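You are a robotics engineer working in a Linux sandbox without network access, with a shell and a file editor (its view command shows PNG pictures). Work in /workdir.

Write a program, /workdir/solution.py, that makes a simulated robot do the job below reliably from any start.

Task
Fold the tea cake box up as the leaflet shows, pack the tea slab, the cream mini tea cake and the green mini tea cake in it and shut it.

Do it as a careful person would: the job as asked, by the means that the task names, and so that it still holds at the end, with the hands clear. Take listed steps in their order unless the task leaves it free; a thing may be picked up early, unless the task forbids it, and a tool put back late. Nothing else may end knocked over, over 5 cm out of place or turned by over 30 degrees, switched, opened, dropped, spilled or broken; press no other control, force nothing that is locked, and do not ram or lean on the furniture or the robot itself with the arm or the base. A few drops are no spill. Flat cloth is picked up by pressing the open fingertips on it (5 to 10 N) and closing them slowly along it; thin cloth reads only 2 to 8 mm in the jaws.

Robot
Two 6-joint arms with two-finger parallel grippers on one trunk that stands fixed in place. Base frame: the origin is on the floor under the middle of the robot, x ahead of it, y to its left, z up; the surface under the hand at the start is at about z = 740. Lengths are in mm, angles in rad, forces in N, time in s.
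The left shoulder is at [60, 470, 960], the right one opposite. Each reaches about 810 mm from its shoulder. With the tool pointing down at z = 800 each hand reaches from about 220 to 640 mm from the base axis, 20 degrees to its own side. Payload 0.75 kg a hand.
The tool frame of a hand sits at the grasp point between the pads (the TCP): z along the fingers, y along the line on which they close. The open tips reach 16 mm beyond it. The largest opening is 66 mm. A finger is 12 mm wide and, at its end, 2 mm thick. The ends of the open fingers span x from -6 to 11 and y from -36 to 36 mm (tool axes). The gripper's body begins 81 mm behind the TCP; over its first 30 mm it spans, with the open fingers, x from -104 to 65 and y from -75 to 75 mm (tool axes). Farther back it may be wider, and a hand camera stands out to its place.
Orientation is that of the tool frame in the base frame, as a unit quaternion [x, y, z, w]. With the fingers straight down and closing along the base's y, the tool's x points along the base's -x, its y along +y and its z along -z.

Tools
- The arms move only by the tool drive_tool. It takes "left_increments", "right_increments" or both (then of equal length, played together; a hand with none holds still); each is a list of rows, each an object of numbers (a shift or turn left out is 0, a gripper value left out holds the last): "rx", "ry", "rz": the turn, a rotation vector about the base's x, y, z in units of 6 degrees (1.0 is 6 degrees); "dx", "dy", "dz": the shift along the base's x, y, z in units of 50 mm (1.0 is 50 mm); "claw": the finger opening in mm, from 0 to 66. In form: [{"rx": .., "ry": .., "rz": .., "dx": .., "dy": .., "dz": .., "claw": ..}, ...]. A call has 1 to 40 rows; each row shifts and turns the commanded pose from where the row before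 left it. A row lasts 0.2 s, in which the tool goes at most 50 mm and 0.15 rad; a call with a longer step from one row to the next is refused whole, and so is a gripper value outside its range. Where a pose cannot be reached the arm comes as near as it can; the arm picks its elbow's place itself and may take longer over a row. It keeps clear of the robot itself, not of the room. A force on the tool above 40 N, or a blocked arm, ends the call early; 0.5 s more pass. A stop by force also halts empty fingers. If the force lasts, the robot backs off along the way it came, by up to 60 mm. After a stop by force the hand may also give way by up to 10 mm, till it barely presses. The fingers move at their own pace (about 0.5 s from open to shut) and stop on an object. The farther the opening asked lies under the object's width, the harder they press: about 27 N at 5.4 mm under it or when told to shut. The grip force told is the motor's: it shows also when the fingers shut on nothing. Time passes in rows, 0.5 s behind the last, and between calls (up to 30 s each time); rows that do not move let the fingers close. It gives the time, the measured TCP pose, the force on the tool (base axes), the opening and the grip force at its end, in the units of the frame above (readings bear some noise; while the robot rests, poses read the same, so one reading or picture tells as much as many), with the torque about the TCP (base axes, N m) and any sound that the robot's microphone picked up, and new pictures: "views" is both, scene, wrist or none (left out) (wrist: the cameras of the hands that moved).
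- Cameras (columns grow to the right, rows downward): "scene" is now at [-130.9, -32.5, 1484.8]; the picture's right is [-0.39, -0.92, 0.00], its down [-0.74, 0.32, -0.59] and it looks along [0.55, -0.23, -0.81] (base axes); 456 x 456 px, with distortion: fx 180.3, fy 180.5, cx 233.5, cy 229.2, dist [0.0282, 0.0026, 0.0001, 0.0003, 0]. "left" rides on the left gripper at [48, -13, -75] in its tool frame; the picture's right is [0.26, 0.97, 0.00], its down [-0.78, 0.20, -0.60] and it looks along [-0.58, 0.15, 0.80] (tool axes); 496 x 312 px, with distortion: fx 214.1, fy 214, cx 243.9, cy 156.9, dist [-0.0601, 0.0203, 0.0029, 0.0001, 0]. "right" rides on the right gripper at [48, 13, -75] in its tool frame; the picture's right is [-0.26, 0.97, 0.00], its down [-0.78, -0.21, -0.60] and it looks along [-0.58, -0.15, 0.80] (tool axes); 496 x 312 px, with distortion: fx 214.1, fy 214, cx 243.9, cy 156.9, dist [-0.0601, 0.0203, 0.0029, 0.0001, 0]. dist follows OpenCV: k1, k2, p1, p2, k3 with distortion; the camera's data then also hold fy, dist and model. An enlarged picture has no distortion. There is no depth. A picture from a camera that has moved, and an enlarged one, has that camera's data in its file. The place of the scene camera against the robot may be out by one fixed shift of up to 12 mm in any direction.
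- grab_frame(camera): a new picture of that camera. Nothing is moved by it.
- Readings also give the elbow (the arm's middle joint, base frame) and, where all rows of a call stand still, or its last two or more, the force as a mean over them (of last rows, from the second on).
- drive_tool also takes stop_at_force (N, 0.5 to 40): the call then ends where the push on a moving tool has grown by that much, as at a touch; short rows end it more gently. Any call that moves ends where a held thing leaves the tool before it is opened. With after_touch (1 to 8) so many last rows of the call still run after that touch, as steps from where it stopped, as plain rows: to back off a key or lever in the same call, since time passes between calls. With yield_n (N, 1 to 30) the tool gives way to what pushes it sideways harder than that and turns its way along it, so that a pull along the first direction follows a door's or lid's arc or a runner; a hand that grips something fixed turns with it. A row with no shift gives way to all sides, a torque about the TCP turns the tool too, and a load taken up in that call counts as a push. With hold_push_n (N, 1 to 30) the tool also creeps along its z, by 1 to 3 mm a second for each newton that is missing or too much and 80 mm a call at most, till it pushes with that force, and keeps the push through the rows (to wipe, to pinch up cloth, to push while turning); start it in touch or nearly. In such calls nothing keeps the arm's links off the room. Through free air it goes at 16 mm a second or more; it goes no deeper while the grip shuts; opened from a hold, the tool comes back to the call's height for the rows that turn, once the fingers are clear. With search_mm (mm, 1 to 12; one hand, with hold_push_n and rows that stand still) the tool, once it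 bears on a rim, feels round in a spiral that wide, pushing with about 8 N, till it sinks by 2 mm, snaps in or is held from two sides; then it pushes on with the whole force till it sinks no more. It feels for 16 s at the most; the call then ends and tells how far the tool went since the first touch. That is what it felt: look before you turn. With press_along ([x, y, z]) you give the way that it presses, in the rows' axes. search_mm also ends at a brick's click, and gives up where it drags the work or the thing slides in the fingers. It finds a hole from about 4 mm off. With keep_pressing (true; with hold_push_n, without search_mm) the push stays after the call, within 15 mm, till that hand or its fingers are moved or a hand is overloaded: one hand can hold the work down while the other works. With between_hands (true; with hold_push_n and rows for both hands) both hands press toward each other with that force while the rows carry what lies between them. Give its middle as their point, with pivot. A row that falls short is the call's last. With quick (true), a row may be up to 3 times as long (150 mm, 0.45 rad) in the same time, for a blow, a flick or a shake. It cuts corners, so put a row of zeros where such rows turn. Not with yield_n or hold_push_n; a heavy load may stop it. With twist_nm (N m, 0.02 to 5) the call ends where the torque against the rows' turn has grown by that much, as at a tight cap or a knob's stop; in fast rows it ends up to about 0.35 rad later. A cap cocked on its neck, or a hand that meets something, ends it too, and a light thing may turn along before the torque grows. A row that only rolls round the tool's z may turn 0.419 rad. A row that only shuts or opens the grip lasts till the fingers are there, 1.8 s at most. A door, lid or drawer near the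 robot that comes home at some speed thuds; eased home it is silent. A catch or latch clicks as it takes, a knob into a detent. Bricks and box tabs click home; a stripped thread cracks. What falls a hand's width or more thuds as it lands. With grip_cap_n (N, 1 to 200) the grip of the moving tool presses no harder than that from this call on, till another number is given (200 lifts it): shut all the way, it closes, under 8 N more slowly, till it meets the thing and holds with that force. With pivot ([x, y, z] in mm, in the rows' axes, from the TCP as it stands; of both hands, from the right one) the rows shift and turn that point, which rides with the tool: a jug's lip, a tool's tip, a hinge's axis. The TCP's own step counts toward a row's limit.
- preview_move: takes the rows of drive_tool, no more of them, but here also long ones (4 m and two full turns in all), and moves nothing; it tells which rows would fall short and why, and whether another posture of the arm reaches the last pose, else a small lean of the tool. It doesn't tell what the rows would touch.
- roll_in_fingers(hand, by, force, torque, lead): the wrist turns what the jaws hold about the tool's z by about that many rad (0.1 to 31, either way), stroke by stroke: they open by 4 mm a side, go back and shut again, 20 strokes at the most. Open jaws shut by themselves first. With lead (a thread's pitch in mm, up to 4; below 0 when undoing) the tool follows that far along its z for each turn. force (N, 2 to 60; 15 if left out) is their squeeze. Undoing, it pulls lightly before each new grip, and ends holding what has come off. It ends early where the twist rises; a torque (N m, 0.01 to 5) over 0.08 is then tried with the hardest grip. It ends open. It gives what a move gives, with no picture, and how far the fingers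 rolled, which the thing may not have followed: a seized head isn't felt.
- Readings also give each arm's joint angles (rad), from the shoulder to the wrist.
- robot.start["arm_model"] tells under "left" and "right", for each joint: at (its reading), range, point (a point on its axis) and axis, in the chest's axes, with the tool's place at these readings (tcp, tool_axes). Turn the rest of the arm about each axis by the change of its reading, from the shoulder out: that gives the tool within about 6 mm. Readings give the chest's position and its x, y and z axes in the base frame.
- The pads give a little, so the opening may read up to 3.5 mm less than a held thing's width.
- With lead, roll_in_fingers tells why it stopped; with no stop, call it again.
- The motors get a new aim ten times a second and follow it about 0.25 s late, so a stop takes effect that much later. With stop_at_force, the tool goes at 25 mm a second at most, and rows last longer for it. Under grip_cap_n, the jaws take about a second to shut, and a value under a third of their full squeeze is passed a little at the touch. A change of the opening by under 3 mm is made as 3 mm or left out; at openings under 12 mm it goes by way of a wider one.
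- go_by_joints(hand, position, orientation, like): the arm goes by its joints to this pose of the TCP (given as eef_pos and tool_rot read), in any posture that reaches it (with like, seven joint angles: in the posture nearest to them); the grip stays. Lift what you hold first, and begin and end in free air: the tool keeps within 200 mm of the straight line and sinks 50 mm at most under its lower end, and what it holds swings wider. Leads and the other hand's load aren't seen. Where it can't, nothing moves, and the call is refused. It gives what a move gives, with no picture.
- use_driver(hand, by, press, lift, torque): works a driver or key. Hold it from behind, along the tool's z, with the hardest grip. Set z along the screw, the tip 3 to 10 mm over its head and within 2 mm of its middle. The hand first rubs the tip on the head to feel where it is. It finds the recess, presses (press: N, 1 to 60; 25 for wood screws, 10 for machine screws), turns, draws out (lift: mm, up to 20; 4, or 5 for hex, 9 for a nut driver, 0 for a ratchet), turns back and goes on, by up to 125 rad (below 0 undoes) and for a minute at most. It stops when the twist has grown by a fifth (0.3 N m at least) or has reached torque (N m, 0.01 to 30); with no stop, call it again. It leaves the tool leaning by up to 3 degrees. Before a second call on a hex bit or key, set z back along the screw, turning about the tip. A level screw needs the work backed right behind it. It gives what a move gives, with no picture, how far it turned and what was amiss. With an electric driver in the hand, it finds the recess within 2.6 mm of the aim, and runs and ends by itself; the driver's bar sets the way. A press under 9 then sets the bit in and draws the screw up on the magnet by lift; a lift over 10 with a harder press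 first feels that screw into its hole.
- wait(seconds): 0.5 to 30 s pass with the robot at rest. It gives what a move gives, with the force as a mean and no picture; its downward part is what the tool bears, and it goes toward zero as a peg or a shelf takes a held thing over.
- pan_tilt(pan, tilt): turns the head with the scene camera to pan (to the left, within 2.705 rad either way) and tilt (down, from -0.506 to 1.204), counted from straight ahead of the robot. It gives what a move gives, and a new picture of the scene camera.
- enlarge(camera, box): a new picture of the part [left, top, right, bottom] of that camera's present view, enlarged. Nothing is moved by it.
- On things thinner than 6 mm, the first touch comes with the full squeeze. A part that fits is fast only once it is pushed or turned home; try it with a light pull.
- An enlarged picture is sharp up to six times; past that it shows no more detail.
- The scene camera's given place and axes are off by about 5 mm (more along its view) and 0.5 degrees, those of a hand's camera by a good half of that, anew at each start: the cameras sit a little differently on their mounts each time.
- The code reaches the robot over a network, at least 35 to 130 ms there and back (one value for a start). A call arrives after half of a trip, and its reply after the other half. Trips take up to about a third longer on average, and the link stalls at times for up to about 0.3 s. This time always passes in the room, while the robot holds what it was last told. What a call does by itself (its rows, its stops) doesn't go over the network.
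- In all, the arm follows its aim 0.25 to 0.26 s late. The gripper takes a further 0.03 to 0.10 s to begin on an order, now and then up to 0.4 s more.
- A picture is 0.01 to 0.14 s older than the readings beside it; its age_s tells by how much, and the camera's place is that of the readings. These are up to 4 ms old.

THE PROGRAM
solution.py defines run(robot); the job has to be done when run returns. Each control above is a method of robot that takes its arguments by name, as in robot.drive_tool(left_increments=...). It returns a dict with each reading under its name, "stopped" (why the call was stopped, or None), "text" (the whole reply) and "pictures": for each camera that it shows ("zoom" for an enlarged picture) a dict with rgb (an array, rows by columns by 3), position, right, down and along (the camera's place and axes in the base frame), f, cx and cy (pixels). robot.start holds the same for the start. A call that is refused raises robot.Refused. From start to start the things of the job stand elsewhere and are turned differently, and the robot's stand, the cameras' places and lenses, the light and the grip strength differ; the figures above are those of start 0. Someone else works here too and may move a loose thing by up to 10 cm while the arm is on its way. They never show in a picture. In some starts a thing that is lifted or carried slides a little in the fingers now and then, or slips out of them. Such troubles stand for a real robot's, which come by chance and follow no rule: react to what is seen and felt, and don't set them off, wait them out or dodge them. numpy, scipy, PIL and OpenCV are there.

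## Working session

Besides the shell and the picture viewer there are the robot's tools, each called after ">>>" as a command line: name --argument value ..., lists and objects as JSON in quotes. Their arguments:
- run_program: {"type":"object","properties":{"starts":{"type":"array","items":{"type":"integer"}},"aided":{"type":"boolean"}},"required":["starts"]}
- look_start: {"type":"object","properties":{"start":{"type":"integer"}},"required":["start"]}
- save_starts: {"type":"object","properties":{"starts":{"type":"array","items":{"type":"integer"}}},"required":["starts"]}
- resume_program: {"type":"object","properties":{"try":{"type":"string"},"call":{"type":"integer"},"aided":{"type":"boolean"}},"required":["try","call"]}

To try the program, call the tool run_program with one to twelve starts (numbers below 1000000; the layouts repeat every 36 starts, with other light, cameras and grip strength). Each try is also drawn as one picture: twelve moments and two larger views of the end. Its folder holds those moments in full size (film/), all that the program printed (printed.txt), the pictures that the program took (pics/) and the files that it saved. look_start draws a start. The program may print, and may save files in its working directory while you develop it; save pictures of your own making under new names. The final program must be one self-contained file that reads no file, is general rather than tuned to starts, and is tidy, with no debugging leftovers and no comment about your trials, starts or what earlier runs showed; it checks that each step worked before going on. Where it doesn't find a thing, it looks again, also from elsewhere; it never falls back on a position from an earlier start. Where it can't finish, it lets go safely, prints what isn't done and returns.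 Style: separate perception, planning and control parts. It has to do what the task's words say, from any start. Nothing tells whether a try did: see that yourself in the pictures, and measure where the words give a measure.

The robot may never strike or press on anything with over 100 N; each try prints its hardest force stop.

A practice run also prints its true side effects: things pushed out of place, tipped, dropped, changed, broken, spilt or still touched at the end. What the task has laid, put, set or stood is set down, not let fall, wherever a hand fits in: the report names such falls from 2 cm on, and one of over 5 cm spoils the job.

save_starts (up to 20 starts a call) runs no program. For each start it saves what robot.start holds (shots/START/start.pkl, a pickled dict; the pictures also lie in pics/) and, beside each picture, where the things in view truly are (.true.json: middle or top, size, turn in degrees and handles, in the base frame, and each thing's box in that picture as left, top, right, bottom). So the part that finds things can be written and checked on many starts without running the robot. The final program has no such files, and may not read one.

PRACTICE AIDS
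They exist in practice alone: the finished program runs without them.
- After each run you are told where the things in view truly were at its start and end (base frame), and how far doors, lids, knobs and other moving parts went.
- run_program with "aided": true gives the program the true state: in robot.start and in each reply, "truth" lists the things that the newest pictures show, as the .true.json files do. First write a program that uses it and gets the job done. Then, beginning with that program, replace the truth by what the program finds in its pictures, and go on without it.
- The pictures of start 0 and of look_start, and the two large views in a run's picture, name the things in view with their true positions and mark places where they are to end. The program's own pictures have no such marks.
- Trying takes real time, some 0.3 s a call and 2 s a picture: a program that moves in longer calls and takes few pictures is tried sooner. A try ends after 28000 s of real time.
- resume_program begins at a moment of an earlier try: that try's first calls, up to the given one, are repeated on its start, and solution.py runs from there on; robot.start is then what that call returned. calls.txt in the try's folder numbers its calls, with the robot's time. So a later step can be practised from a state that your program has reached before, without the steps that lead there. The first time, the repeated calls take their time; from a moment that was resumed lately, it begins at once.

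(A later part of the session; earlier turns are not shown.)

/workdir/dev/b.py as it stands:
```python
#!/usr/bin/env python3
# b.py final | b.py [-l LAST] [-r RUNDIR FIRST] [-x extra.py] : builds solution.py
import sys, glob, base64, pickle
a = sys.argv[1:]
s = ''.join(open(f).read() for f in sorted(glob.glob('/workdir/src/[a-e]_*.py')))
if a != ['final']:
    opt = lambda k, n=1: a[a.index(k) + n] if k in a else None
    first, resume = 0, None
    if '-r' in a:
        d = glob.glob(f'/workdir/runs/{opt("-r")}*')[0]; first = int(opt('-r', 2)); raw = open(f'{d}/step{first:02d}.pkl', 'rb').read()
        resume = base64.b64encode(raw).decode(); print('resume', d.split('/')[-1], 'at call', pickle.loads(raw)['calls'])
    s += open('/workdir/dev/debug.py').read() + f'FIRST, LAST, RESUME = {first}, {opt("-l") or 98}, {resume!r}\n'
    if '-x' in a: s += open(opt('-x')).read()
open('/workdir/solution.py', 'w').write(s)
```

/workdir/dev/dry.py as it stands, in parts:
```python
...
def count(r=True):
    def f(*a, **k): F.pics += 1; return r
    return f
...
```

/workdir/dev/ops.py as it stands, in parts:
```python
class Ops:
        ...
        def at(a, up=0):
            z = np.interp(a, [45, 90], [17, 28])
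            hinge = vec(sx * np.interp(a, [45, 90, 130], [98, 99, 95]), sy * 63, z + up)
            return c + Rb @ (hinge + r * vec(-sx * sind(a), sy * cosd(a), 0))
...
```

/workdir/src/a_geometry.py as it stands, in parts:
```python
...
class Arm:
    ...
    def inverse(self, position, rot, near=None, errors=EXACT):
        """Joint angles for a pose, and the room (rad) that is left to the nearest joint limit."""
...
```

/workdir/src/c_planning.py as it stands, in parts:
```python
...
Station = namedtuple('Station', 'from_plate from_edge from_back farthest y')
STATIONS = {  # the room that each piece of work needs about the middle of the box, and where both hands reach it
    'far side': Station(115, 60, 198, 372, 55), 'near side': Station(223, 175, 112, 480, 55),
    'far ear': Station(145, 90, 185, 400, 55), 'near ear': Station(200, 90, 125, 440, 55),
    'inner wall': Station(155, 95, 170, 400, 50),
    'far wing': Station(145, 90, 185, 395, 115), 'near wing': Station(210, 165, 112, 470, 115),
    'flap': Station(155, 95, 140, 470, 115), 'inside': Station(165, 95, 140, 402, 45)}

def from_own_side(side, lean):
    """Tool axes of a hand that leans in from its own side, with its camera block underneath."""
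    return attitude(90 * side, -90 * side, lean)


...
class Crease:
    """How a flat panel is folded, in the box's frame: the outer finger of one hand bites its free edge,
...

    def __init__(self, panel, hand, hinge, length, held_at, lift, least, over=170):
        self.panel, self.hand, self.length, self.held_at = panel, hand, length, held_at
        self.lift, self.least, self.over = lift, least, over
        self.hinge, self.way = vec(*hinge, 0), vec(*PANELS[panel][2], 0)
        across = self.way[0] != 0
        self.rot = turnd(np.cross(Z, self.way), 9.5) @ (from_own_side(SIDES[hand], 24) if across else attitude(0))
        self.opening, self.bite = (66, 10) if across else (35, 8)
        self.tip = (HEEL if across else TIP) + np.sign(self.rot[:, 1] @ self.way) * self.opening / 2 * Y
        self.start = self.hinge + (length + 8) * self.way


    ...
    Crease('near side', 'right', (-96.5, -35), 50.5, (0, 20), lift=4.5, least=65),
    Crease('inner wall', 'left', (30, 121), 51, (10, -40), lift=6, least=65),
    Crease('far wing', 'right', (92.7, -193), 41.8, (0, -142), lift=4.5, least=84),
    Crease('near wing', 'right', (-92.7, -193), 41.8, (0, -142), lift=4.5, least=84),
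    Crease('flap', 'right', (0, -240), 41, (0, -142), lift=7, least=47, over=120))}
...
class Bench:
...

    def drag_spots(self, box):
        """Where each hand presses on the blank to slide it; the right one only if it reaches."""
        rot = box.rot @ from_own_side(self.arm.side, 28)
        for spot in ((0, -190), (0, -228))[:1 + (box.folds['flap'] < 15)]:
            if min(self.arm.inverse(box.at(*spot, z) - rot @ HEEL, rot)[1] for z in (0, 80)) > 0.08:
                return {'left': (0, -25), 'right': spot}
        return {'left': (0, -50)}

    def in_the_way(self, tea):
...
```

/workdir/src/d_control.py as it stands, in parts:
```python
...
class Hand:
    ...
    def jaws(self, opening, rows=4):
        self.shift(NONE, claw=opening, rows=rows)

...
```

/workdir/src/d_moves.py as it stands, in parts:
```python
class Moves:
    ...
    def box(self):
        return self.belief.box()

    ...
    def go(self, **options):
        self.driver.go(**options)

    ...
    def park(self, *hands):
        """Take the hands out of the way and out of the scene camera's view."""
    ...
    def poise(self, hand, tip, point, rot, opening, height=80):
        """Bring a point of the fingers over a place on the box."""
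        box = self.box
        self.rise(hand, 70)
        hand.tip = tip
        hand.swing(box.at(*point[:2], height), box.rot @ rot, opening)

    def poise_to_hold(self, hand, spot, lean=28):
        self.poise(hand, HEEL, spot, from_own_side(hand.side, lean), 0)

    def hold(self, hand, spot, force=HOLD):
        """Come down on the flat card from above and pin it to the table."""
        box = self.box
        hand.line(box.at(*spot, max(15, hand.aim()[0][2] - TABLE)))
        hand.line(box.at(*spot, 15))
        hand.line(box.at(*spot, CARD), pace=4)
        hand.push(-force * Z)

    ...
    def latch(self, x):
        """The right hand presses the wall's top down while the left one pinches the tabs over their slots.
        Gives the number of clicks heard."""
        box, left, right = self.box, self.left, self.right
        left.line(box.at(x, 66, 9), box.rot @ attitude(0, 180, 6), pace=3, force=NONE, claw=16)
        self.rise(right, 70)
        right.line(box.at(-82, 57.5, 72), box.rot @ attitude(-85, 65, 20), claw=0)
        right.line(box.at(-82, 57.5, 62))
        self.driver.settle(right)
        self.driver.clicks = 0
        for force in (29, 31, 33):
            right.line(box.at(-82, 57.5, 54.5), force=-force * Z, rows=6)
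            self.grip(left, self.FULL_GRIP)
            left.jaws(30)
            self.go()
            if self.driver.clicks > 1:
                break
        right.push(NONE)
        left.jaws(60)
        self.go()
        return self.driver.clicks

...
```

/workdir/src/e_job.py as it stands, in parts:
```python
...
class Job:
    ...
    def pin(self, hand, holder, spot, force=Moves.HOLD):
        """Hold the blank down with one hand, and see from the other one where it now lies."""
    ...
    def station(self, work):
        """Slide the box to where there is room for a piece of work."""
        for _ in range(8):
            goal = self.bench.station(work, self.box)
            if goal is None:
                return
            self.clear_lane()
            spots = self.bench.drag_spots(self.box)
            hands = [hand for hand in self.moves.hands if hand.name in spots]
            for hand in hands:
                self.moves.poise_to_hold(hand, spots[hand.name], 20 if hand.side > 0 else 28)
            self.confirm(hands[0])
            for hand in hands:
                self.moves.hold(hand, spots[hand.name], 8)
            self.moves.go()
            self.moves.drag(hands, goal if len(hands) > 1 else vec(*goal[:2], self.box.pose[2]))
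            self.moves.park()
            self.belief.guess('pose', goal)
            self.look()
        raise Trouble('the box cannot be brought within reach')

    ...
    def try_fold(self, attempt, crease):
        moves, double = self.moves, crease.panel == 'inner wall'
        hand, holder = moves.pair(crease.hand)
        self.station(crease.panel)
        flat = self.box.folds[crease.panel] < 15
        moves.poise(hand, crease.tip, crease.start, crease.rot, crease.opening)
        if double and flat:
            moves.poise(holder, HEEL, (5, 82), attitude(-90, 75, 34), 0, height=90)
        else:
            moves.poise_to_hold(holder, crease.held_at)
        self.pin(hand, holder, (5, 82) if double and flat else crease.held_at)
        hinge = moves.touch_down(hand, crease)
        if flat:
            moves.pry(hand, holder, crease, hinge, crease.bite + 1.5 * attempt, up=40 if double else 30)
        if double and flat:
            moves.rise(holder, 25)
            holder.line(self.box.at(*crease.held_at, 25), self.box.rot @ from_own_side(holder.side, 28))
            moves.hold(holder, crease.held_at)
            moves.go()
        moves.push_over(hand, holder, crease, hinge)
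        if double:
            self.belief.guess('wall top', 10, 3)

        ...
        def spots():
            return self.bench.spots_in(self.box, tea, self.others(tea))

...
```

```bash
cd /workdir && python3 - <<'EOF'
def sub(p, *pairs):
    s=open(p).read()
    for a,b in pairs:
        assert s.count(a)==1,(a,s.count(a))
        s=s.replace(a,b)
    open(p,'w').write(s)
open('/workdir/dev/sub.py','w').write('''def sub(p, *pairs):
    p='/workdir/'+p; s=open(p).read()
    for a,b in pairs:
        assert s.count(a)==1,(a,s.count(a))
        s=s.replace(a,b)
    open(p,'w').write(s)
''')
sub('src/c_planning.py',
("Station(115, 60, 198, 372, 55)","Station(115, 60, 204, 372, 55)"),
("Station(155, 95, 170, 400, 50)","Station(155, 95, 170, 395, 47)"),
("'far wing': Station(145, 90, 185, 395, 115)","'far wing': Station(130, 90, 196, 395, 115)"),
("'flap': Station(155, 95, 140, 470, 115)","'flap': Station(155, 95, 112, 470, 115)"),
("lift, least, over=170):","lift, least, over=170, lean=24):"),
("from_own_side(SIDES[hand], 24) if","from_own_side(SIDES[hand], lean) if"),
("41.8, (0, -142), lift=4.5, least=84),\n    Crease('flap', 'right', (0, -240), 41, (0, -142)","41.8, (0, -142), lift=4.5, least=84, lean=14),\n    Crease('flap', 'right', (-25, -240), 41, (15, -142)"),
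('''    def drag_spots(self, box):
        """Where each hand presses on the blank to slide it; the right one only if it reaches."""
        rot = box.rot @ from_own_side(self.arm.side, 28)
        for spot in ((0, -190), (0, -228))[:1 + (box.folds['flap'] < 15)]:
            if min(self.arm.inverse(box.at(*spot, z) - rot @ HEEL, rot)[1] for z in (0, 80)) > 0.08:
                return {'left': (0, -25), 'right': spot}
        return {'left': (0, -50)}
''','''    def drag_spots(self, box):
        """Where each hand presses on the blank to slide it, and how it leans; the right one only if it reaches."""
        for spot, lean in itertools.product(((0, -190), (0, -228))[:1 + (box.folds['flap'] < 15)], (12, 20, 28, 34)):
            rot = from_own_side(self.arm.side, lean)
            if min(self.arm.inverse(box.at(*spot, z) - rot @ HEEL, rot)[1] for z in (0, 80)) > 0.13:
                return {'left': ((0, -25), 20), 'right': (spot, lean)}
        return {'left': ((0, -50), 20)}
'''))
sub('src/d_moves.py',
('''    def poise_to_hold(self, hand, spot, lean=28):
        self.poise(hand, HEEL, spot, from_own_side(hand.side, lean), 0)''','''    def poise_to_hold(self, hand, spot, lean=28):
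        self.poise(hand, HEEL, spot, self.box.rot.T @ from_own_side(hand.side, lean), 0)'''),
('''        left.jaws(60)
        self.go()
''','''        left.jaws(60)
        self.park(right)
'''))
sub('src/e_job.py',
("self.moves.poise_to_hold(hand, spots[hand.name], 20 if hand.side > 0 else 28)","self.moves.poise_to_hold(hand, *spots[hand.name])"),
("self.moves.hold(hand, spots[hand.name], 8)","self.moves.hold(hand, spots[hand.name][0], 8)"),
("moves.poise(holder, HEEL, (5, 82)","moves.poise(holder, HEEL, (-10, 81)"),
("self.pin(hand, holder, (5, 82)","self.pin(hand, holder, (-10, 81)"))
EOF
(python3 dev/dry.py 5 1 > /tmp/d1.txt 2>&1 & python3 dev/dry.py 7 8 > /tmp/d2.txt 2>&1; wait; cat /tmp/d1.txt /tmp/d2.txt | cut -c1-600)
```

```text
== layout 5 [393.7 103.8  -2.9]
The box is folded, packed and shut.
   calls 221 pics 92 time 716 [[324, 55, 0], [416, 55, 0], [343, 55, 0], [393, 55, 0], [358, 47, 0], [332, 115, 0], [403, 115, 0], [388, 45, 0]]
    7:pin<try_fold card=1; 7:touch_down<try_fold card=1; 7:bite<pry hands=9 card=1; 7:pry<try_fold hands=7 card=1; 7:pry<try_fold hands=12 card=1; 7:try_fold<fold card=1; 8:park<latch hands=10
== layout 1 [454.7 256.9 -38.1]
The box is folded, packed and shut.
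   calls 235 pics 92 time 737 [[364, 55, 0], [416, 55, 0], [392, 55, 0], [387, 115, 0], [403, 115, 0], [394, 45, 0]]
    7:pin<try_fold card=1; 7:touch_down<try_fold card=1; 7:bite<pry hands=9 card=1; 7:pry<try_fold hands=7 card=1; 7:pry<try_fold hands=12 card=1; 7:try_fold<fold card=1; 8:park<latch hands=13
== layout 7 [488.2 251.2 -25.8]
The box is folded, packed and shut.
   calls 234 pics 92 time 735 [[364, 55, 0], [467, 55, 0], [392, 55, 0], [387, 115, 0], [457, 115, 0], [394, 45, 0]]
    7:pin<try_fold card=1; 7:touch_down<try_fold card=1; 7:bite<pry hands=9 card=1; 7:pry<try_fold hands=7 card=1; 7:pry<try_fold hands=12 card=1; 7:try_fold<fold card=1; 8:park<latch hands=13
== layout 8 [343. 135.  -1.]
The box is folded, packed and shut.
   calls 231 pics 95 time 750 [[316, 55, 0], [412, 55, 0], [336, 55, 0], [393, 55, 0], [350, 47, 0], [326, 115, 0], [403, 115, 0], [380, 45, 0]]
    1:touch_down<try_fold stand=9; 1:bite<pry stand=9; 1:pry<try_fold stand=9; 1:bite<push_over stand=9; 7:pin<try_fold card=1; 7:touch_down<try_fold card=1; 7:bite<pry hands=9 card=1; 7:pry<try_fold hands=7 card=1; 7:pry<try_fold hands=12 card=1; 7:try_fold<fold card=1; 8:park<latch hands=9; 12:park<pack stand=8
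```

```bash
cd /workdir && sed -i "s/(-10, 81)/(6, 81)/g" src/e_job.py && sed -i "s/'left', (30, 121), 51, (10, -40)/'left', (42, 121), 51, (15, -40)/" src/c_planning.py && python3 dev/dry.py 7 | cut -c1-400 && dev/b.py -l 2
```

```text
== layout 7 [488.2 251.2 -25.8]
The box is folded, packed and shut.
   calls 234 pics 92 time 735 [[364, 55, 0], [467, 55, 0], [392, 55, 0], [387, 115, 0], [457, 115, 0], [394, 45, 0]]
    7:pin<try_fold room=4; 7:bite<pry hands=8 room=4; 7:pry<try_fold hands=6; 7:pry<try_fold hands=10 room=4; 8:park<latch hands=13
```

>>> run_program --starts '[5,1,7,8]' --aided true

```text
start 5: the program crashed; ended at 15 s after 8 calls; force stops 0; side effects: none; picture: runs/048_start5/film.png
truly, at the start (base frame, mm): tea cake box middle [394.0, 104.0, 741.0], turned 177.0 degrees; tea slab middle [381.0, -268.0, 750.0], turned 155.0 degrees; tea cake box inside top [393.0, 102.0, 743.0], turned 177.0 degrees; mini tea cake middle [490.0, -294.0, 750.0], turned -36.0 degrees; mini tea cake middle [350.0, -437.0, 750.0], turned 154.0 degrees; tea cake box back wall middle [389.0, 12.0, 741.0], turned to -0.0 degrees (shut 90.0, open 0.0); tea cake box right back ear middle [268.0, 19.0, 741.0], turned to 0.0 degrees (shut 90.0, open 0.0); tea cake box right side middle [272.0, 110.0, 741.0], turned to 0.0 degrees (shut 90.0, open 0.0); tea cake box lid middle [385.0, -74.0, 741.0], turned to -0.0 degrees (shut 90.0, open 0.0); tea cake box right lid wing middle [274.0, -71.0, 741.0], turned to 0.0 degrees (shut 90.0, open 0.0); tea cake box front wall middle [398.0, 196.0, 741.0], turned to -0.0 degrees (shut 90.0, open 0.0); tea cake box right front ear middle [277.0, 202.0, 741.0], turned to -0.0 degrees (shut 90.0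, open 0.0); tea cake box left back ear middle [510.0, 7.0, 741.0], turned to 0.0 degrees (shut 90.0, open 0.0); tea cake box left side middle [515.0, 98.0, 741.0], turned to 0.0 degrees (shut 90.0, open 0.0); tea cake box wall top middle [400.0, 224.0, 741.0], turned to -0.0 degrees (shut 90.0, open 0.0); tea cake box left lid wing middle [495.0, -83.0, 741.0], turned to 0.0 degrees (shut 90.0, open 0.0)
truly, at the end (base frame, mm): tea cake box middle [394.0, 104.0, 741.0], turned 177.0 degrees; tea slab middle [381.0, -268.0, 750.0], turned 155.0 degrees; tea cake box inside top [393.0, 102.0, 743.0], turned 177.0 degrees; mini tea cake middle [490.0, -294.0, 750.0], turned -36.0 degrees; mini tea cake middle [350.0, -437.0, 750.0], turned 154.0 degrees; tea cake box back wall middle [389.0, 12.0, 741.0], turned to -0.0 degrees (shut 90.0, open 0.0); tea cake box lid middle [385.0, -74.0, 741.0], turned to -0.0 degrees (shut 90.0, open 0.0); tea cake box left back ear middle [510.0, 7.0, 741.0], turned to 0.0 degrees (shut 90.0, open 0.0); tea cake box right back ear middle [268.0, 19.0, 741.0], turned to 0.0 degrees (shut 90.0, open 0.0); tea cake box left side middle [515.0, 98.0, 741.0], turned to 0.0 degrees (shut 90.0, open 0.0); tea cake box right side middle [272.0, 110.0, 741.0], turned to 0.0 degrees (shut 90.0, open 0.0); tea cake box left lid wing middle [495.0, -83.0, 741.0], turned to 0.0 degrees (shut 90.0, open 0.0); tea cake box right lid wing middle [274.0, -71.0, 741.0], turned to 0.0 degrees (shut 90.0, open 0.0); tea cake box front wall middle [398.0, 196.0, 741.0], turned to -0.0 degrees (shut 90.0, open 0.0); tea cake box lid flap middle [381.0, -156.0, 741.0], turned to 0.0 degrees (shut 90.0, open 0.0); tea cake box wall top middle [400.0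, 224.0, 741.0], turned to -0.0 degrees (shut 90.0, open 0.0)
truly, parts that move: tea cake box back wall turns from 90 (shut) to 0 (open) degrees: -0 at the start, -0 to -0 on the way, -0 at the end; tea cake box right back ear turns from 90 (shut) to 0 (open) degrees: 0 at the start, 0 to 0 on the way, 0 at the end; tea cake box right side turns from 90 (shut) to 0 (open) degrees: 0 at the start, 0 to 0 on the way, 0 at the end; tea cake box lid turns from 90 (shut) to 0 (open) degrees: -0 at the start, -0 to -0 on the way, -0 at the end; tea cake box right lid wing turns from 90 (shut) to 0 (open) degrees: 0 at the start, 0 to 0 on the way, 0 at the end; tea cake box front wall turns from 90 (shut) to 0 (open) degrees: -0 at the start, -0 to -0 on the way, -0 at the end; tea cake box right front ear turns from 90 (shut) to 0 (open) degrees: -0 at the start, -0 to -0 on the way, -0 at the end; tea cake box left back ear turns from 90 (shut) to 0 (open) degrees: 0 at the start, 0 to 0 on the way, 0 at the end
  8 end t=15 fw=0 top=0 inn=0 bw=0 lid=0 flap=0 FS=0 Ffe=0 Fbe=0 Fw=0 NS=0 Nfe=0 Nbe=0 Nw=0
Traceback (most recent call last):
  File "solution.py", line 1921, in run
    try: _run(Proxy(robot))
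         ~~~~^^^^^^^^^^^^^^
  File "solution.py", line 1792, in run
    step(*details)
    ~~~~^^^^^^^^^^
  File "solution.py", line 1911, in run
    step(*a)
    ~~~~^^^^
  File "solution.py", line 1594, in prepare
    self.calibrate(hand)
    ~~~~~~~~~~~~~~^^^^^^
  File "solution.py", line 1606, in calibrate
    sighted += self.eyes.sight_box(hand, tries=8)
               ~~~~~~~~~~~~~~~~~~~^^^^^^^^^^^^^^^
  File "solution.py", line 1864, in new
    t0 = _time.process_time(); ok = old(self, *a, **k); f, b = D.fit, self.belief
                                    ~~~^^^^^^^^^^^^^^^
  File "solution.py", line 663, in sight_box
    fit = self.belief.fit(self.wrist(hand), (20, 14, 8, 5, 3, 2) if tries > 1 else (8, 5, 3, 2), tries)
                          ~~~~~~~~~~^^^^^^
  File "solution.py", line 619, in wrist
    hand.note(reading)
    ~~~~~~~~~^^^^^^^^^
  File "solution.py", line 937, in note
    rot = Rotation.from_quat(reading[self.name + '_tool_rot']).as_matrix()
                             ~~~~~~~^^^^^^^^^^^^^^^^^^^^^^^^^
KeyError: 'left_tool_rot'

start 1: the program crashed; ended at 14 s after 8 calls; force stops 0; side effects: none; picture: runs/048_start1/film.png
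truly, at the start (base frame, mm): tea cake box middle [455.0, 257.0, 741.0], turned 142.0 degrees; tea slab middle [436.0, -70.0, 750.0], turned 70.0 degrees; tea cake box inside top [454.0, 256.0, 743.0], turned 142.0 degrees; mini tea cake middle [320.0, -108.0, 750.0], turned -62.0 degrees; mini tea cake middle [542.0, -185.0, 750.0], turned -139.0 degrees; tea cake box lid flap middle [294.0, 52.0, 741.0], turned to 0.0 degrees (shut 90.0, open 0.0); tea cake box left lid wing middle [430.0, 46.0, 741.0], turned to 0.0 degrees (shut 90.0, open 0.0); tea cake box lid middle [345.0, 117.0, 741.0], turned to -0.0 degrees (shut 90.0, open 0.0); tea cake box right lid wing middle [256.0, 183.0, 741.0], turned to 0.0 degrees (shut 90.0, open 0.0); tea cake box back wall middle [398.0, 185.0, 741.0], turned to -0.0 degrees (shut 90.0, open 0.0); tea cake box left back ear middle [494.0, 110.0, 741.0], turned to 0.0 degrees (shut 90.0, open 0.0); tea cake box right back ear middle [303.0, 260.0, 741.0], turned to 0.0 degrees (shut 90.0, open 0.0); tea cake box right side middle [359.0, 332.0, 741.0], turned to 0.0 degrees (shut 90.0, open 0.0); tea cake box left side middle [550.0, 182.0, 741.0], turned to 0.0 degrees (shut 90.0, open 0.0); tea cake box front wall middle [511.0, 329.0, 741.0], turned to -0.0 degrees (shut 90.0, open 0.0); tea cake box right front ear middle [416.0, 405.0, 741.0], turned to -0.0 degrees (shut 90.0, open 0.0)
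truly, at the end (base frame, mm): tea cake box middle [455.0, 257.0, 741.0], turned 142.0 degrees; tea slab middle [436.0, -70.0, 750.0], turned 70.0 degrees; tea cake box inside top [454.0, 256.0, 743.0], turned 142.0 degrees; mini tea cake middle [320.0, -108.0, 750.0], turned -62.0 degrees; mini tea cake middle [542.0, -185.0, 750.0], turned -139.0 degrees; tea cake box back wall middle [398.0, 185.0, 741.0], turned to -0.0 degrees (shut 90.0, open 0.0); tea cake box lid middle [345.0, 117.0, 741.0], turned to -0.0 degrees (shut 90.0, open 0.0); tea cake box left back ear middle [494.0, 110.0, 741.0], turned to 0.0 degrees (shut 90.0, open 0.0); tea cake box left side middle [550.0, 182.0, 741.0], turned to 0.0 degrees (shut 90.0, open 0.0); tea cake box left lid wing middle [430.0, 46.0, 741.0], turned to 0.0 degrees (shut 90.0, open 0.0); tea cake box right back ear middle [303.0, 260.0, 741.0], turned to 0.0 degrees (shut 90.0, open 0.0); tea cake box right side middle [359.0, 332.0, 741.0], turned to 0.0 degrees (shut 90.0, open 0.0); tea cake box right lid wing middle [256.0, 183.0, 741.0], turned to 0.0 degrees (shut 90.0, open 0.0); tea cake box front wall middle [511.0, 329.0, 741.0], turned to -0.0 degrees (shut 90.0, open 0.0); tea cake box lid flap middle [294.0, 52.0, 741.0], turned to 0.0 degrees (shut 90.0, open 0.0); tea cake box wall top middle [529.0, 352.0, 741.0], turned to -0.0 degrees (shut 90.0, open 0.0)
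truly, parts that move: tea cake box lid flap turns from 90 (shut) to 0 (open) degrees: 0 at the start, 0 to 0 on the way, 0 at the end; tea cake box left lid wing turns from 90 (shut) to 0 (open) degrees: 0 at the start, 0 to 0 on the way, 0 at the end; tea cake box lid turns from 90 (shut) to 0 (open) degrees: -0 at the start, -0 to -0 on the way, -0 at the end; tea cake box right lid wing turns from 90 (shut) to 0 (open) degrees: 0 at the start, 0 to 0 on the way, 0 at the end; tea cake box back wall turns from 90 (shut) to 0 (open) degrees: -0 at the start, -0 to -0 on the way, -0 at the end; tea cake box left back ear turns from 90 (shut) to 0 (open) degrees: 0 at the start, 0 to 0 on the way, 0 at the end; tea cake box right back ear turns from 90 (shut) to 0 (open) degrees: 0 at the start, 0 to 0 on the way, 0 at the end; tea cake box right side turns from 90 (shut) to 0 (open) degrees: 0 at the start, 0 to 0 on the way, 0 at the end
  8 end t=14 fw=0 top=0 inn=0 bw=0 lid=0 flap=0 FS=0 Ffe=0 Fbe=0 Fw=0 NS=0 Nfe=0 Nbe=0 Nw=0
Traceback (most recent call last):
  File "solution.py", line 1921, in run
    try: _run(Proxy(robot))
         ~~~~^^^^^^^^^^^^^^
  File "solution.py", line 1792, in run
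    step(*details)
    ~~~~^^^^^^^^^^
  File "solution.py", line 1911, in run
    step(*a)
    ~~~~^^^^
  File "solution.py", line 1594, in prepare
    self.calibrate(hand)
    ~~~~~~~~~~~~~~^^^^^^
  File "solution.py", line 1606, in calibrate
    sighted += self.eyes.sight_box(hand, tries=8)
               ~~~~~~~~~~~~~~~~~~~^^^^^^^^^^^^^^^
  File "solution.py", line 1864, in new
    t0 = _time.process_time(); ok = old(self, *a, **k); f, b = D.fit, self.belief
                                    ~~~^^^^^^^^^^^^^^^
  File "solution.py", line 663, in sight_box
    fit = self.belief.fit(self.wrist(hand), (20, 14, 8, 5, 3, 2) if tries > 1 else (8, 5, 3, 2), tries)
                          ~~~~~~~~~~^^^^^^
  File "solution.py", line 619, in wrist
    hand.note(reading)
    ~~~~~~~~~^^^^^^^^^
  File "solution.py", line 937, in note
    rot = Rotation.from_quat(reading[self.name + '_tool_rot']).as_matrix()
                             ~~~~~~~^^^^^^^^^^^^^^^^^^^^^^^^^
KeyError: 'left_tool_rot'

start 7: the program crashed; ended at 15 s after 8 calls; force stops 0; side effects: none; picture: runs/048_start7/film.png
truly, at the start (base frame, mm): tea cake box middle [488.0, 251.0, 741.0], turned 154.0 degrees; tea slab middle [592.0, -128.0, 750.0], turned 126.0 degrees; tea cake box inside top [487.0, 250.0, 743.0], turned 154.0 degrees; mini tea cake middle [374.0, -105.0, 750.0], turned 113.0 degrees; mini tea cake middle [472.0, -234.0, 750.0], turned 89.0 degrees; tea cake box back wall middle [448.0, 169.0, 741.0], turned to -0.0 degrees (shut 90.0, open 0.0); tea cake box right back ear middle [339.0, 222.0, 741.0], turned to 0.0 degrees (shut 90.0, open 0.0); tea cake box right lid wing middle [310.0, 136.0, 741.0], turned to 0.0 degrees (shut 90.0, open 0.0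); tea cake box lid middle [411.0, 91.0, 741.0], turned to -0.0 degrees (shut 90.0, open 0.0); tea cake box right side middle [379.0, 304.0, 741.0], turned to 0.0 degrees (shut 90.0, open 0.0); tea cake box lid flap middle [375.0, 17.0, 741.0], turned to 0.0 degrees (shut 90.0, open 0.0); tea cake box left lid wing middle [509.0, 40.0, 741.0], turned to 0.0 degrees (shut 90.0, open 0.0); tea cake box left back ear middle [558.0, 116.0, 741.0], turned to 0.0 degrees (shut 90.0, open 0.0); tea cake box left side middle [598.0, 199.0, 741.0], turned to 0.0 degrees (shut 90.0, open 0.0); tea cake box front wall middle [528.0, 334.0, 741.0], turned to -0.0 degrees (shut 90.0, open 0.0); tea cake box right front ear middle [419.0, 387.0, 741.0], turned to -0.0 degrees (shut 90.0, open 0.0)
truly, at the end (base frame, mm): tea cake box middle [488.0, 251.0, 741.0], turned 154.0 degrees; tea slab middle [592.0, -128.0, 750.0], turned 126.0 degrees; tea cake box inside top [487.0, 250.0, 743.0], turned 154.0 degrees; mini tea cake middle [374.0, -105.0, 750.0], turned 113.0 degrees; mini tea cake middle [472.0, -234.0, 750.0], turned 89.0 degrees; tea cake box back wall middle [448.0, 169.0, 741.0], turned to -0.0 degrees (shut 90.0, open 0.0); tea cake box lid middle [411.0, 91.0, 741.0], turned to -0.0 degrees (shut 90.0, open 0.0); tea cake box right back ear middle [339.0, 222.0, 741.0], turned to 0.0 degrees (shut 90.0, open 0.0); tea cake box right lid wing middle [310.0, 136.0, 741.0], turned to 0.0 degrees (shut 90.0, open 0.0); tea cake box right side middle [379.0, 304.0, 741.0], turned to 0.0 degrees (shut 90.0, open 0.0); tea cake box left back ear middle [558.0, 116.0, 741.0], turned to 0.0 degrees (shut 90.0, open 0.0); tea cake box left lid wing middle [509.0, 40.0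, 741.0], turned to 0.0 degrees (shut 90.0, open 0.0); tea cake box lid flap middle [375.0, 17.0, 741.0], turned to 0.0 degrees (shut 90.0, open 0.0); tea cake box left side middle [598.0, 199.0, 741.0], turned to 0.0 degrees (shut 90.0, open 0.0); tea cake box front wall middle [528.0, 334.0, 741.0], turned to -0.0 degrees (shut 90.0, open 0.0); tea cake box right front ear middle [419.0, 387.0, 741.0], turned to -0.0 degrees (shut 90.0, open 0.0)
truly, parts that move: tea cake box back wall turns from 90 (shut) to 0 (open) degrees: -0 at the start, -0 to -0 on the way, -0 at the end; tea cake box right back ear turns from 90 (shut) to 0 (open) degrees: 0 at the start, 0 to 0 on the way, 0 at the end; tea cake box right lid wing turns from 90 (shut) to 0 (open) degrees: 0 at the start, 0 to 0 on the way, 0 at the end; tea cake box lid turns from 90 (shut) to 0 (open) degrees: -0 at the start, -0 to -0 on the way, -0 at the end; tea cake box right side turns from 90 (shut) to 0 (open) degrees: 0 at the start, 0 to 0 on the way, 0 at the end; tea cake box lid flap turns from 90 (shut) to 0 (open) degrees: 0 at the start, 0 to 0 on the way, 0 at the end; tea cake box left lid wing turns from 90 (shut) to 0 (open) degrees: 0 at the start, 0 to 0 on the way, 0 at the end; tea cake box left back ear turns from 90 (shut) to 0 (open) degrees: 0 at the start, 0 to 0 on the way, 0 at the end
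  8 end t=14 fw=0 top=0 inn=0 bw=0 lid=0 flap=0 FS=0 Ffe=0 Fbe=0 Fw=0 NS=0 Nfe=0 Nbe=0 Nw=0
Traceback (most recent call last):
  File "solution.py", line 1921, in run
    try: _run(Proxy(robot))
         ~~~~^^^^^^^^^^^^^^
  File "solution.py", line 1792, in run
    step(*details)
    ~~~~^^^^^^^^^^
  File "solution.py", line 1911, in run
    step(*a)
    ~~~~^^^^
  File "solution.py", line 1594, in prepare
    self.calibrate(hand)
    ~~~~~~~~~~~~~~^^^^^^
  File "solution.py", line 1606, in calibrate
    sighted += self.eyes.sight_box(hand, tries=8)
               ~~~~~~~~~~~~~~~~~~~^^^^^^^^^^^^^^^
  File "solution.py", line 1864, in new
    t0 = _time.process_time(); ok = old(self, *a, **k); f, b = D.fit, self.belief
                                    ~~~^^^^^^^^^^^^^^^
  File "solution.py", line 663, in sight_box
    fit = self.belief.fit(self.wrist(hand), (20, 14, 8, 5, 3, 2) if tries > 1 else (8, 5, 3, 2), tries)
                          ~~~~~~~~~~^^^^^^
  File "solution.py", line 619, in wrist
    hand.note(reading)
    ~~~~~~~~~^^^^^^^^^
  File "solution.py", line 937, in note
    rot = Rotation.from_quat(reading[self.name + '_tool_rot']).as_matrix()
                             ~~~~~~~^^^^^^^^^^^^^^^^^^^^^^^^^
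KeyError: 'left_tool_rot'

start 8: the program crashed; ended at 16 s after 8 calls; force stops 0; side effects: none; picture: runs/048_start8/film.png
truly, at the start (base frame, mm): tea cake box middle [343.0, 135.0, 741.0], turned 179.0 degrees; tea slab middle [426.0, -229.0, 750.0], turned 161.0 degrees; tea cake box inside top [343.0, 133.0, 743.0], turned 179.0 degrees; mini tea cake middle [356.0, -328.0, 750.0], turned 5.0 degrees; mini tea cake middle [311.0, -215.0, 750.0], turned 135.0 degrees; tea cake box back wall middle [341.0, 43.0, 741.0], turned to -0.0 degrees (shut 90.0, open 0.0); tea cake box lid middle [340.0, -43.0, 741.0], turned to -0.0 degrees (shut 90.0, open 0.0); tea cake box left back ear middle [463.0, 42.0, 741.0], turned to 0.0 degrees (shut 90.0, open 0.0); tea cake box right back ear middle [220.0, 46.0, 741.0], turned to 0.0 degrees (shut 90.0, open 0.0); tea cake box lid flap middle [338.0, -125.0, 741.0], turned to 0.0 degrees (shut 90.0, open 0.0); tea cake box left side middle [465.0, 133.0, 741.0], turned to 0.0 degrees (shut 90.0, open 0.0); tea cake box left lid wing middle [450.0, -48.0, 741.0], turned to 0.0 degrees (shut 90.0, open 0.0); tea cake box right side middle [221.0, 137.0, 741.0], turned to 0.0 degrees (shut 90.0, open 0.0); tea cake box right lid wing middle [229.0, -44.0, 741.0], turned to 0.0 degrees (shut 90.0, open 0.0); tea cake box front wall middle [345.0, 227.0, 741.0], turned to -0.0 degrees (shut 90.0, open 0.0); tea cake box wall top middle [345.0, 255.0, 741.0], turned to -0.0 degrees (shut 90.0, open 0.0)
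truly, at the end (base frame, mm): tea cake box middle [343.0, 135.0, 741.0], turned 179.0 degrees; tea slab middle [426.0, -229.0, 750.0], turned 161.0 degrees; tea cake box inside top [343.0, 133.0, 743.0], turned 179.0 degrees; mini tea cake middle [356.0, -328.0, 750.0], turned 5.0 degrees; mini tea cake middle [311.0, -215.0, 750.0], turned 135.0 degrees; tea cake box back wall middle [341.0, 43.0, 741.0], turned to -0.0 degrees (shut 90.0, open 0.0); tea cake box lid middle [340.0, -43.0, 741.0], turned to -0.0 degrees (shut 90.0, open 0.0); tea cake box left back ear middle [463.0, 42.0, 741.0], turned to 0.0 degrees (shut 90.0, open 0.0); tea cake box right back ear middle [220.0, 46.0, 741.0], turned to 0.0 degrees (shut 90.0, open 0.0); tea cake box left side middle [465.0, 133.0, 741.0], turned to 0.0 degrees (shut 90.0, open 0.0); tea cake box right side middle [221.0, 137.0, 741.0], turned to 0.0 degrees (shut 90.0, open 0.0); tea cake box front wall middle [345.0, 227.0, 741.0], turned to -0.0 degrees (shut 90.0, open 0.0); tea cake box left lid wing middle [450.0, -48.0, 741.0], turned to 0.0 degrees (shut 90.0, open 0.0); tea cake box right lid wing middle [229.0, -44.0, 741.0], turned to 0.0 degrees (shut 90.0, open 0.0); tea cake box wall top middle [345.0, 255.0, 741.0], turned to -0.0 degrees (shut 90.0, open 0.0); tea cake box left front ear middle [466.0, 225.0, 741.0], turned to -0.0 degrees (shut 90.0, open 0.0)
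truly, parts that move: tea cake box back wall turns from 90 (shut) to 0 (open) degrees: -0 at the start, -0 to -0 on the way, -0 at the end; tea cake box lid turns from 90 (shut) to 0 (open) degrees: -0 at the start, -0 to -0 on the way, -0 at the end; tea cake box left back ear turns from 90 (shut) to 0 (open) degrees: 0 at the start, 0 to 0 on the way, 0 at the end; tea cake box right back ear turns from 90 (shut) to 0 (open) degrees: 0 at the start, 0 to 0 on the way, 0 at the end; tea cake box lid flap turns from 90 (shut) to 0 (open) degrees: 0 at the start, 0 to 0 on the way, 0 at the end; tea cake box left side turns from 90 (shut) to 0 (open) degrees: 0 at the start, 0 to 0 on the way, 0 at the end; tea cake box left lid wing turns from 90 (shut) to 0 (open) degrees: 0 at the start, 0 to 0 on the way, 0 at the end; tea cake box right side turns from 90 (shut) to 0 (open) degrees: 0 at the start, 0 to 0 on the way, 0 at the end
  8 end t=16 fw=0 top=0 inn=0 bw=0 lid=0 flap=0 FS=0 Ffe=0 Fbe=0 Fw=0 NS=0 Nfe=0 Nbe=0 Nw=0
Traceback (most recent call last):
  File "solution.py", line 1921, in run
    try: _run(Proxy(robot))
         ~~~~^^^^^^^^^^^^^^
  File "solution.py", line 1792, in run
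    step(*details)
    ~~~~^^^^^^^^^^
  File "solution.py", line 1911, in run
    step(*a)
    ~~~~^^^^
  File "solution.py", line 1594, in prepare
    self.calibrate(hand)
    ~~~~~~~~~~~~~~^^^^^^
  File "solution.py", line 1606, in calibrate
    sighted += self.eyes.sight_box(hand, tries=8)
               ~~~~~~~~~~~~~~~~~~~^^^^^^^^^^^^^^^
  File "solution.py", line 1864, in new
    t0 = _time.process_time(); ok = old(self, *a, **k); f, b = D.fit, self.belief
                                    ~~~^^^^^^^^^^^^^^^
  File "solution.py", line 663, in sight_box
    fit = self.belief.fit(self.wrist(hand), (20, 14, 8, 5, 3, 2) if tries > 1 else (8, 5, 3, 2), tries)
                          ~~~~~~~~~~^^^^^^
  File "solution.py", line 619, in wrist
    hand.note(reading)
    ~~~~~~~~~^^^^^^^^^
  File "solution.py", line 937, in note
    rot = Rotation.from_quat(reading[self.name + '_tool_rot']).as_matrix()
                             ~~~~~~~^^^^^^^^^^^^^^^^^^^^^^^^^
KeyError: 'left_tool_rot'
```

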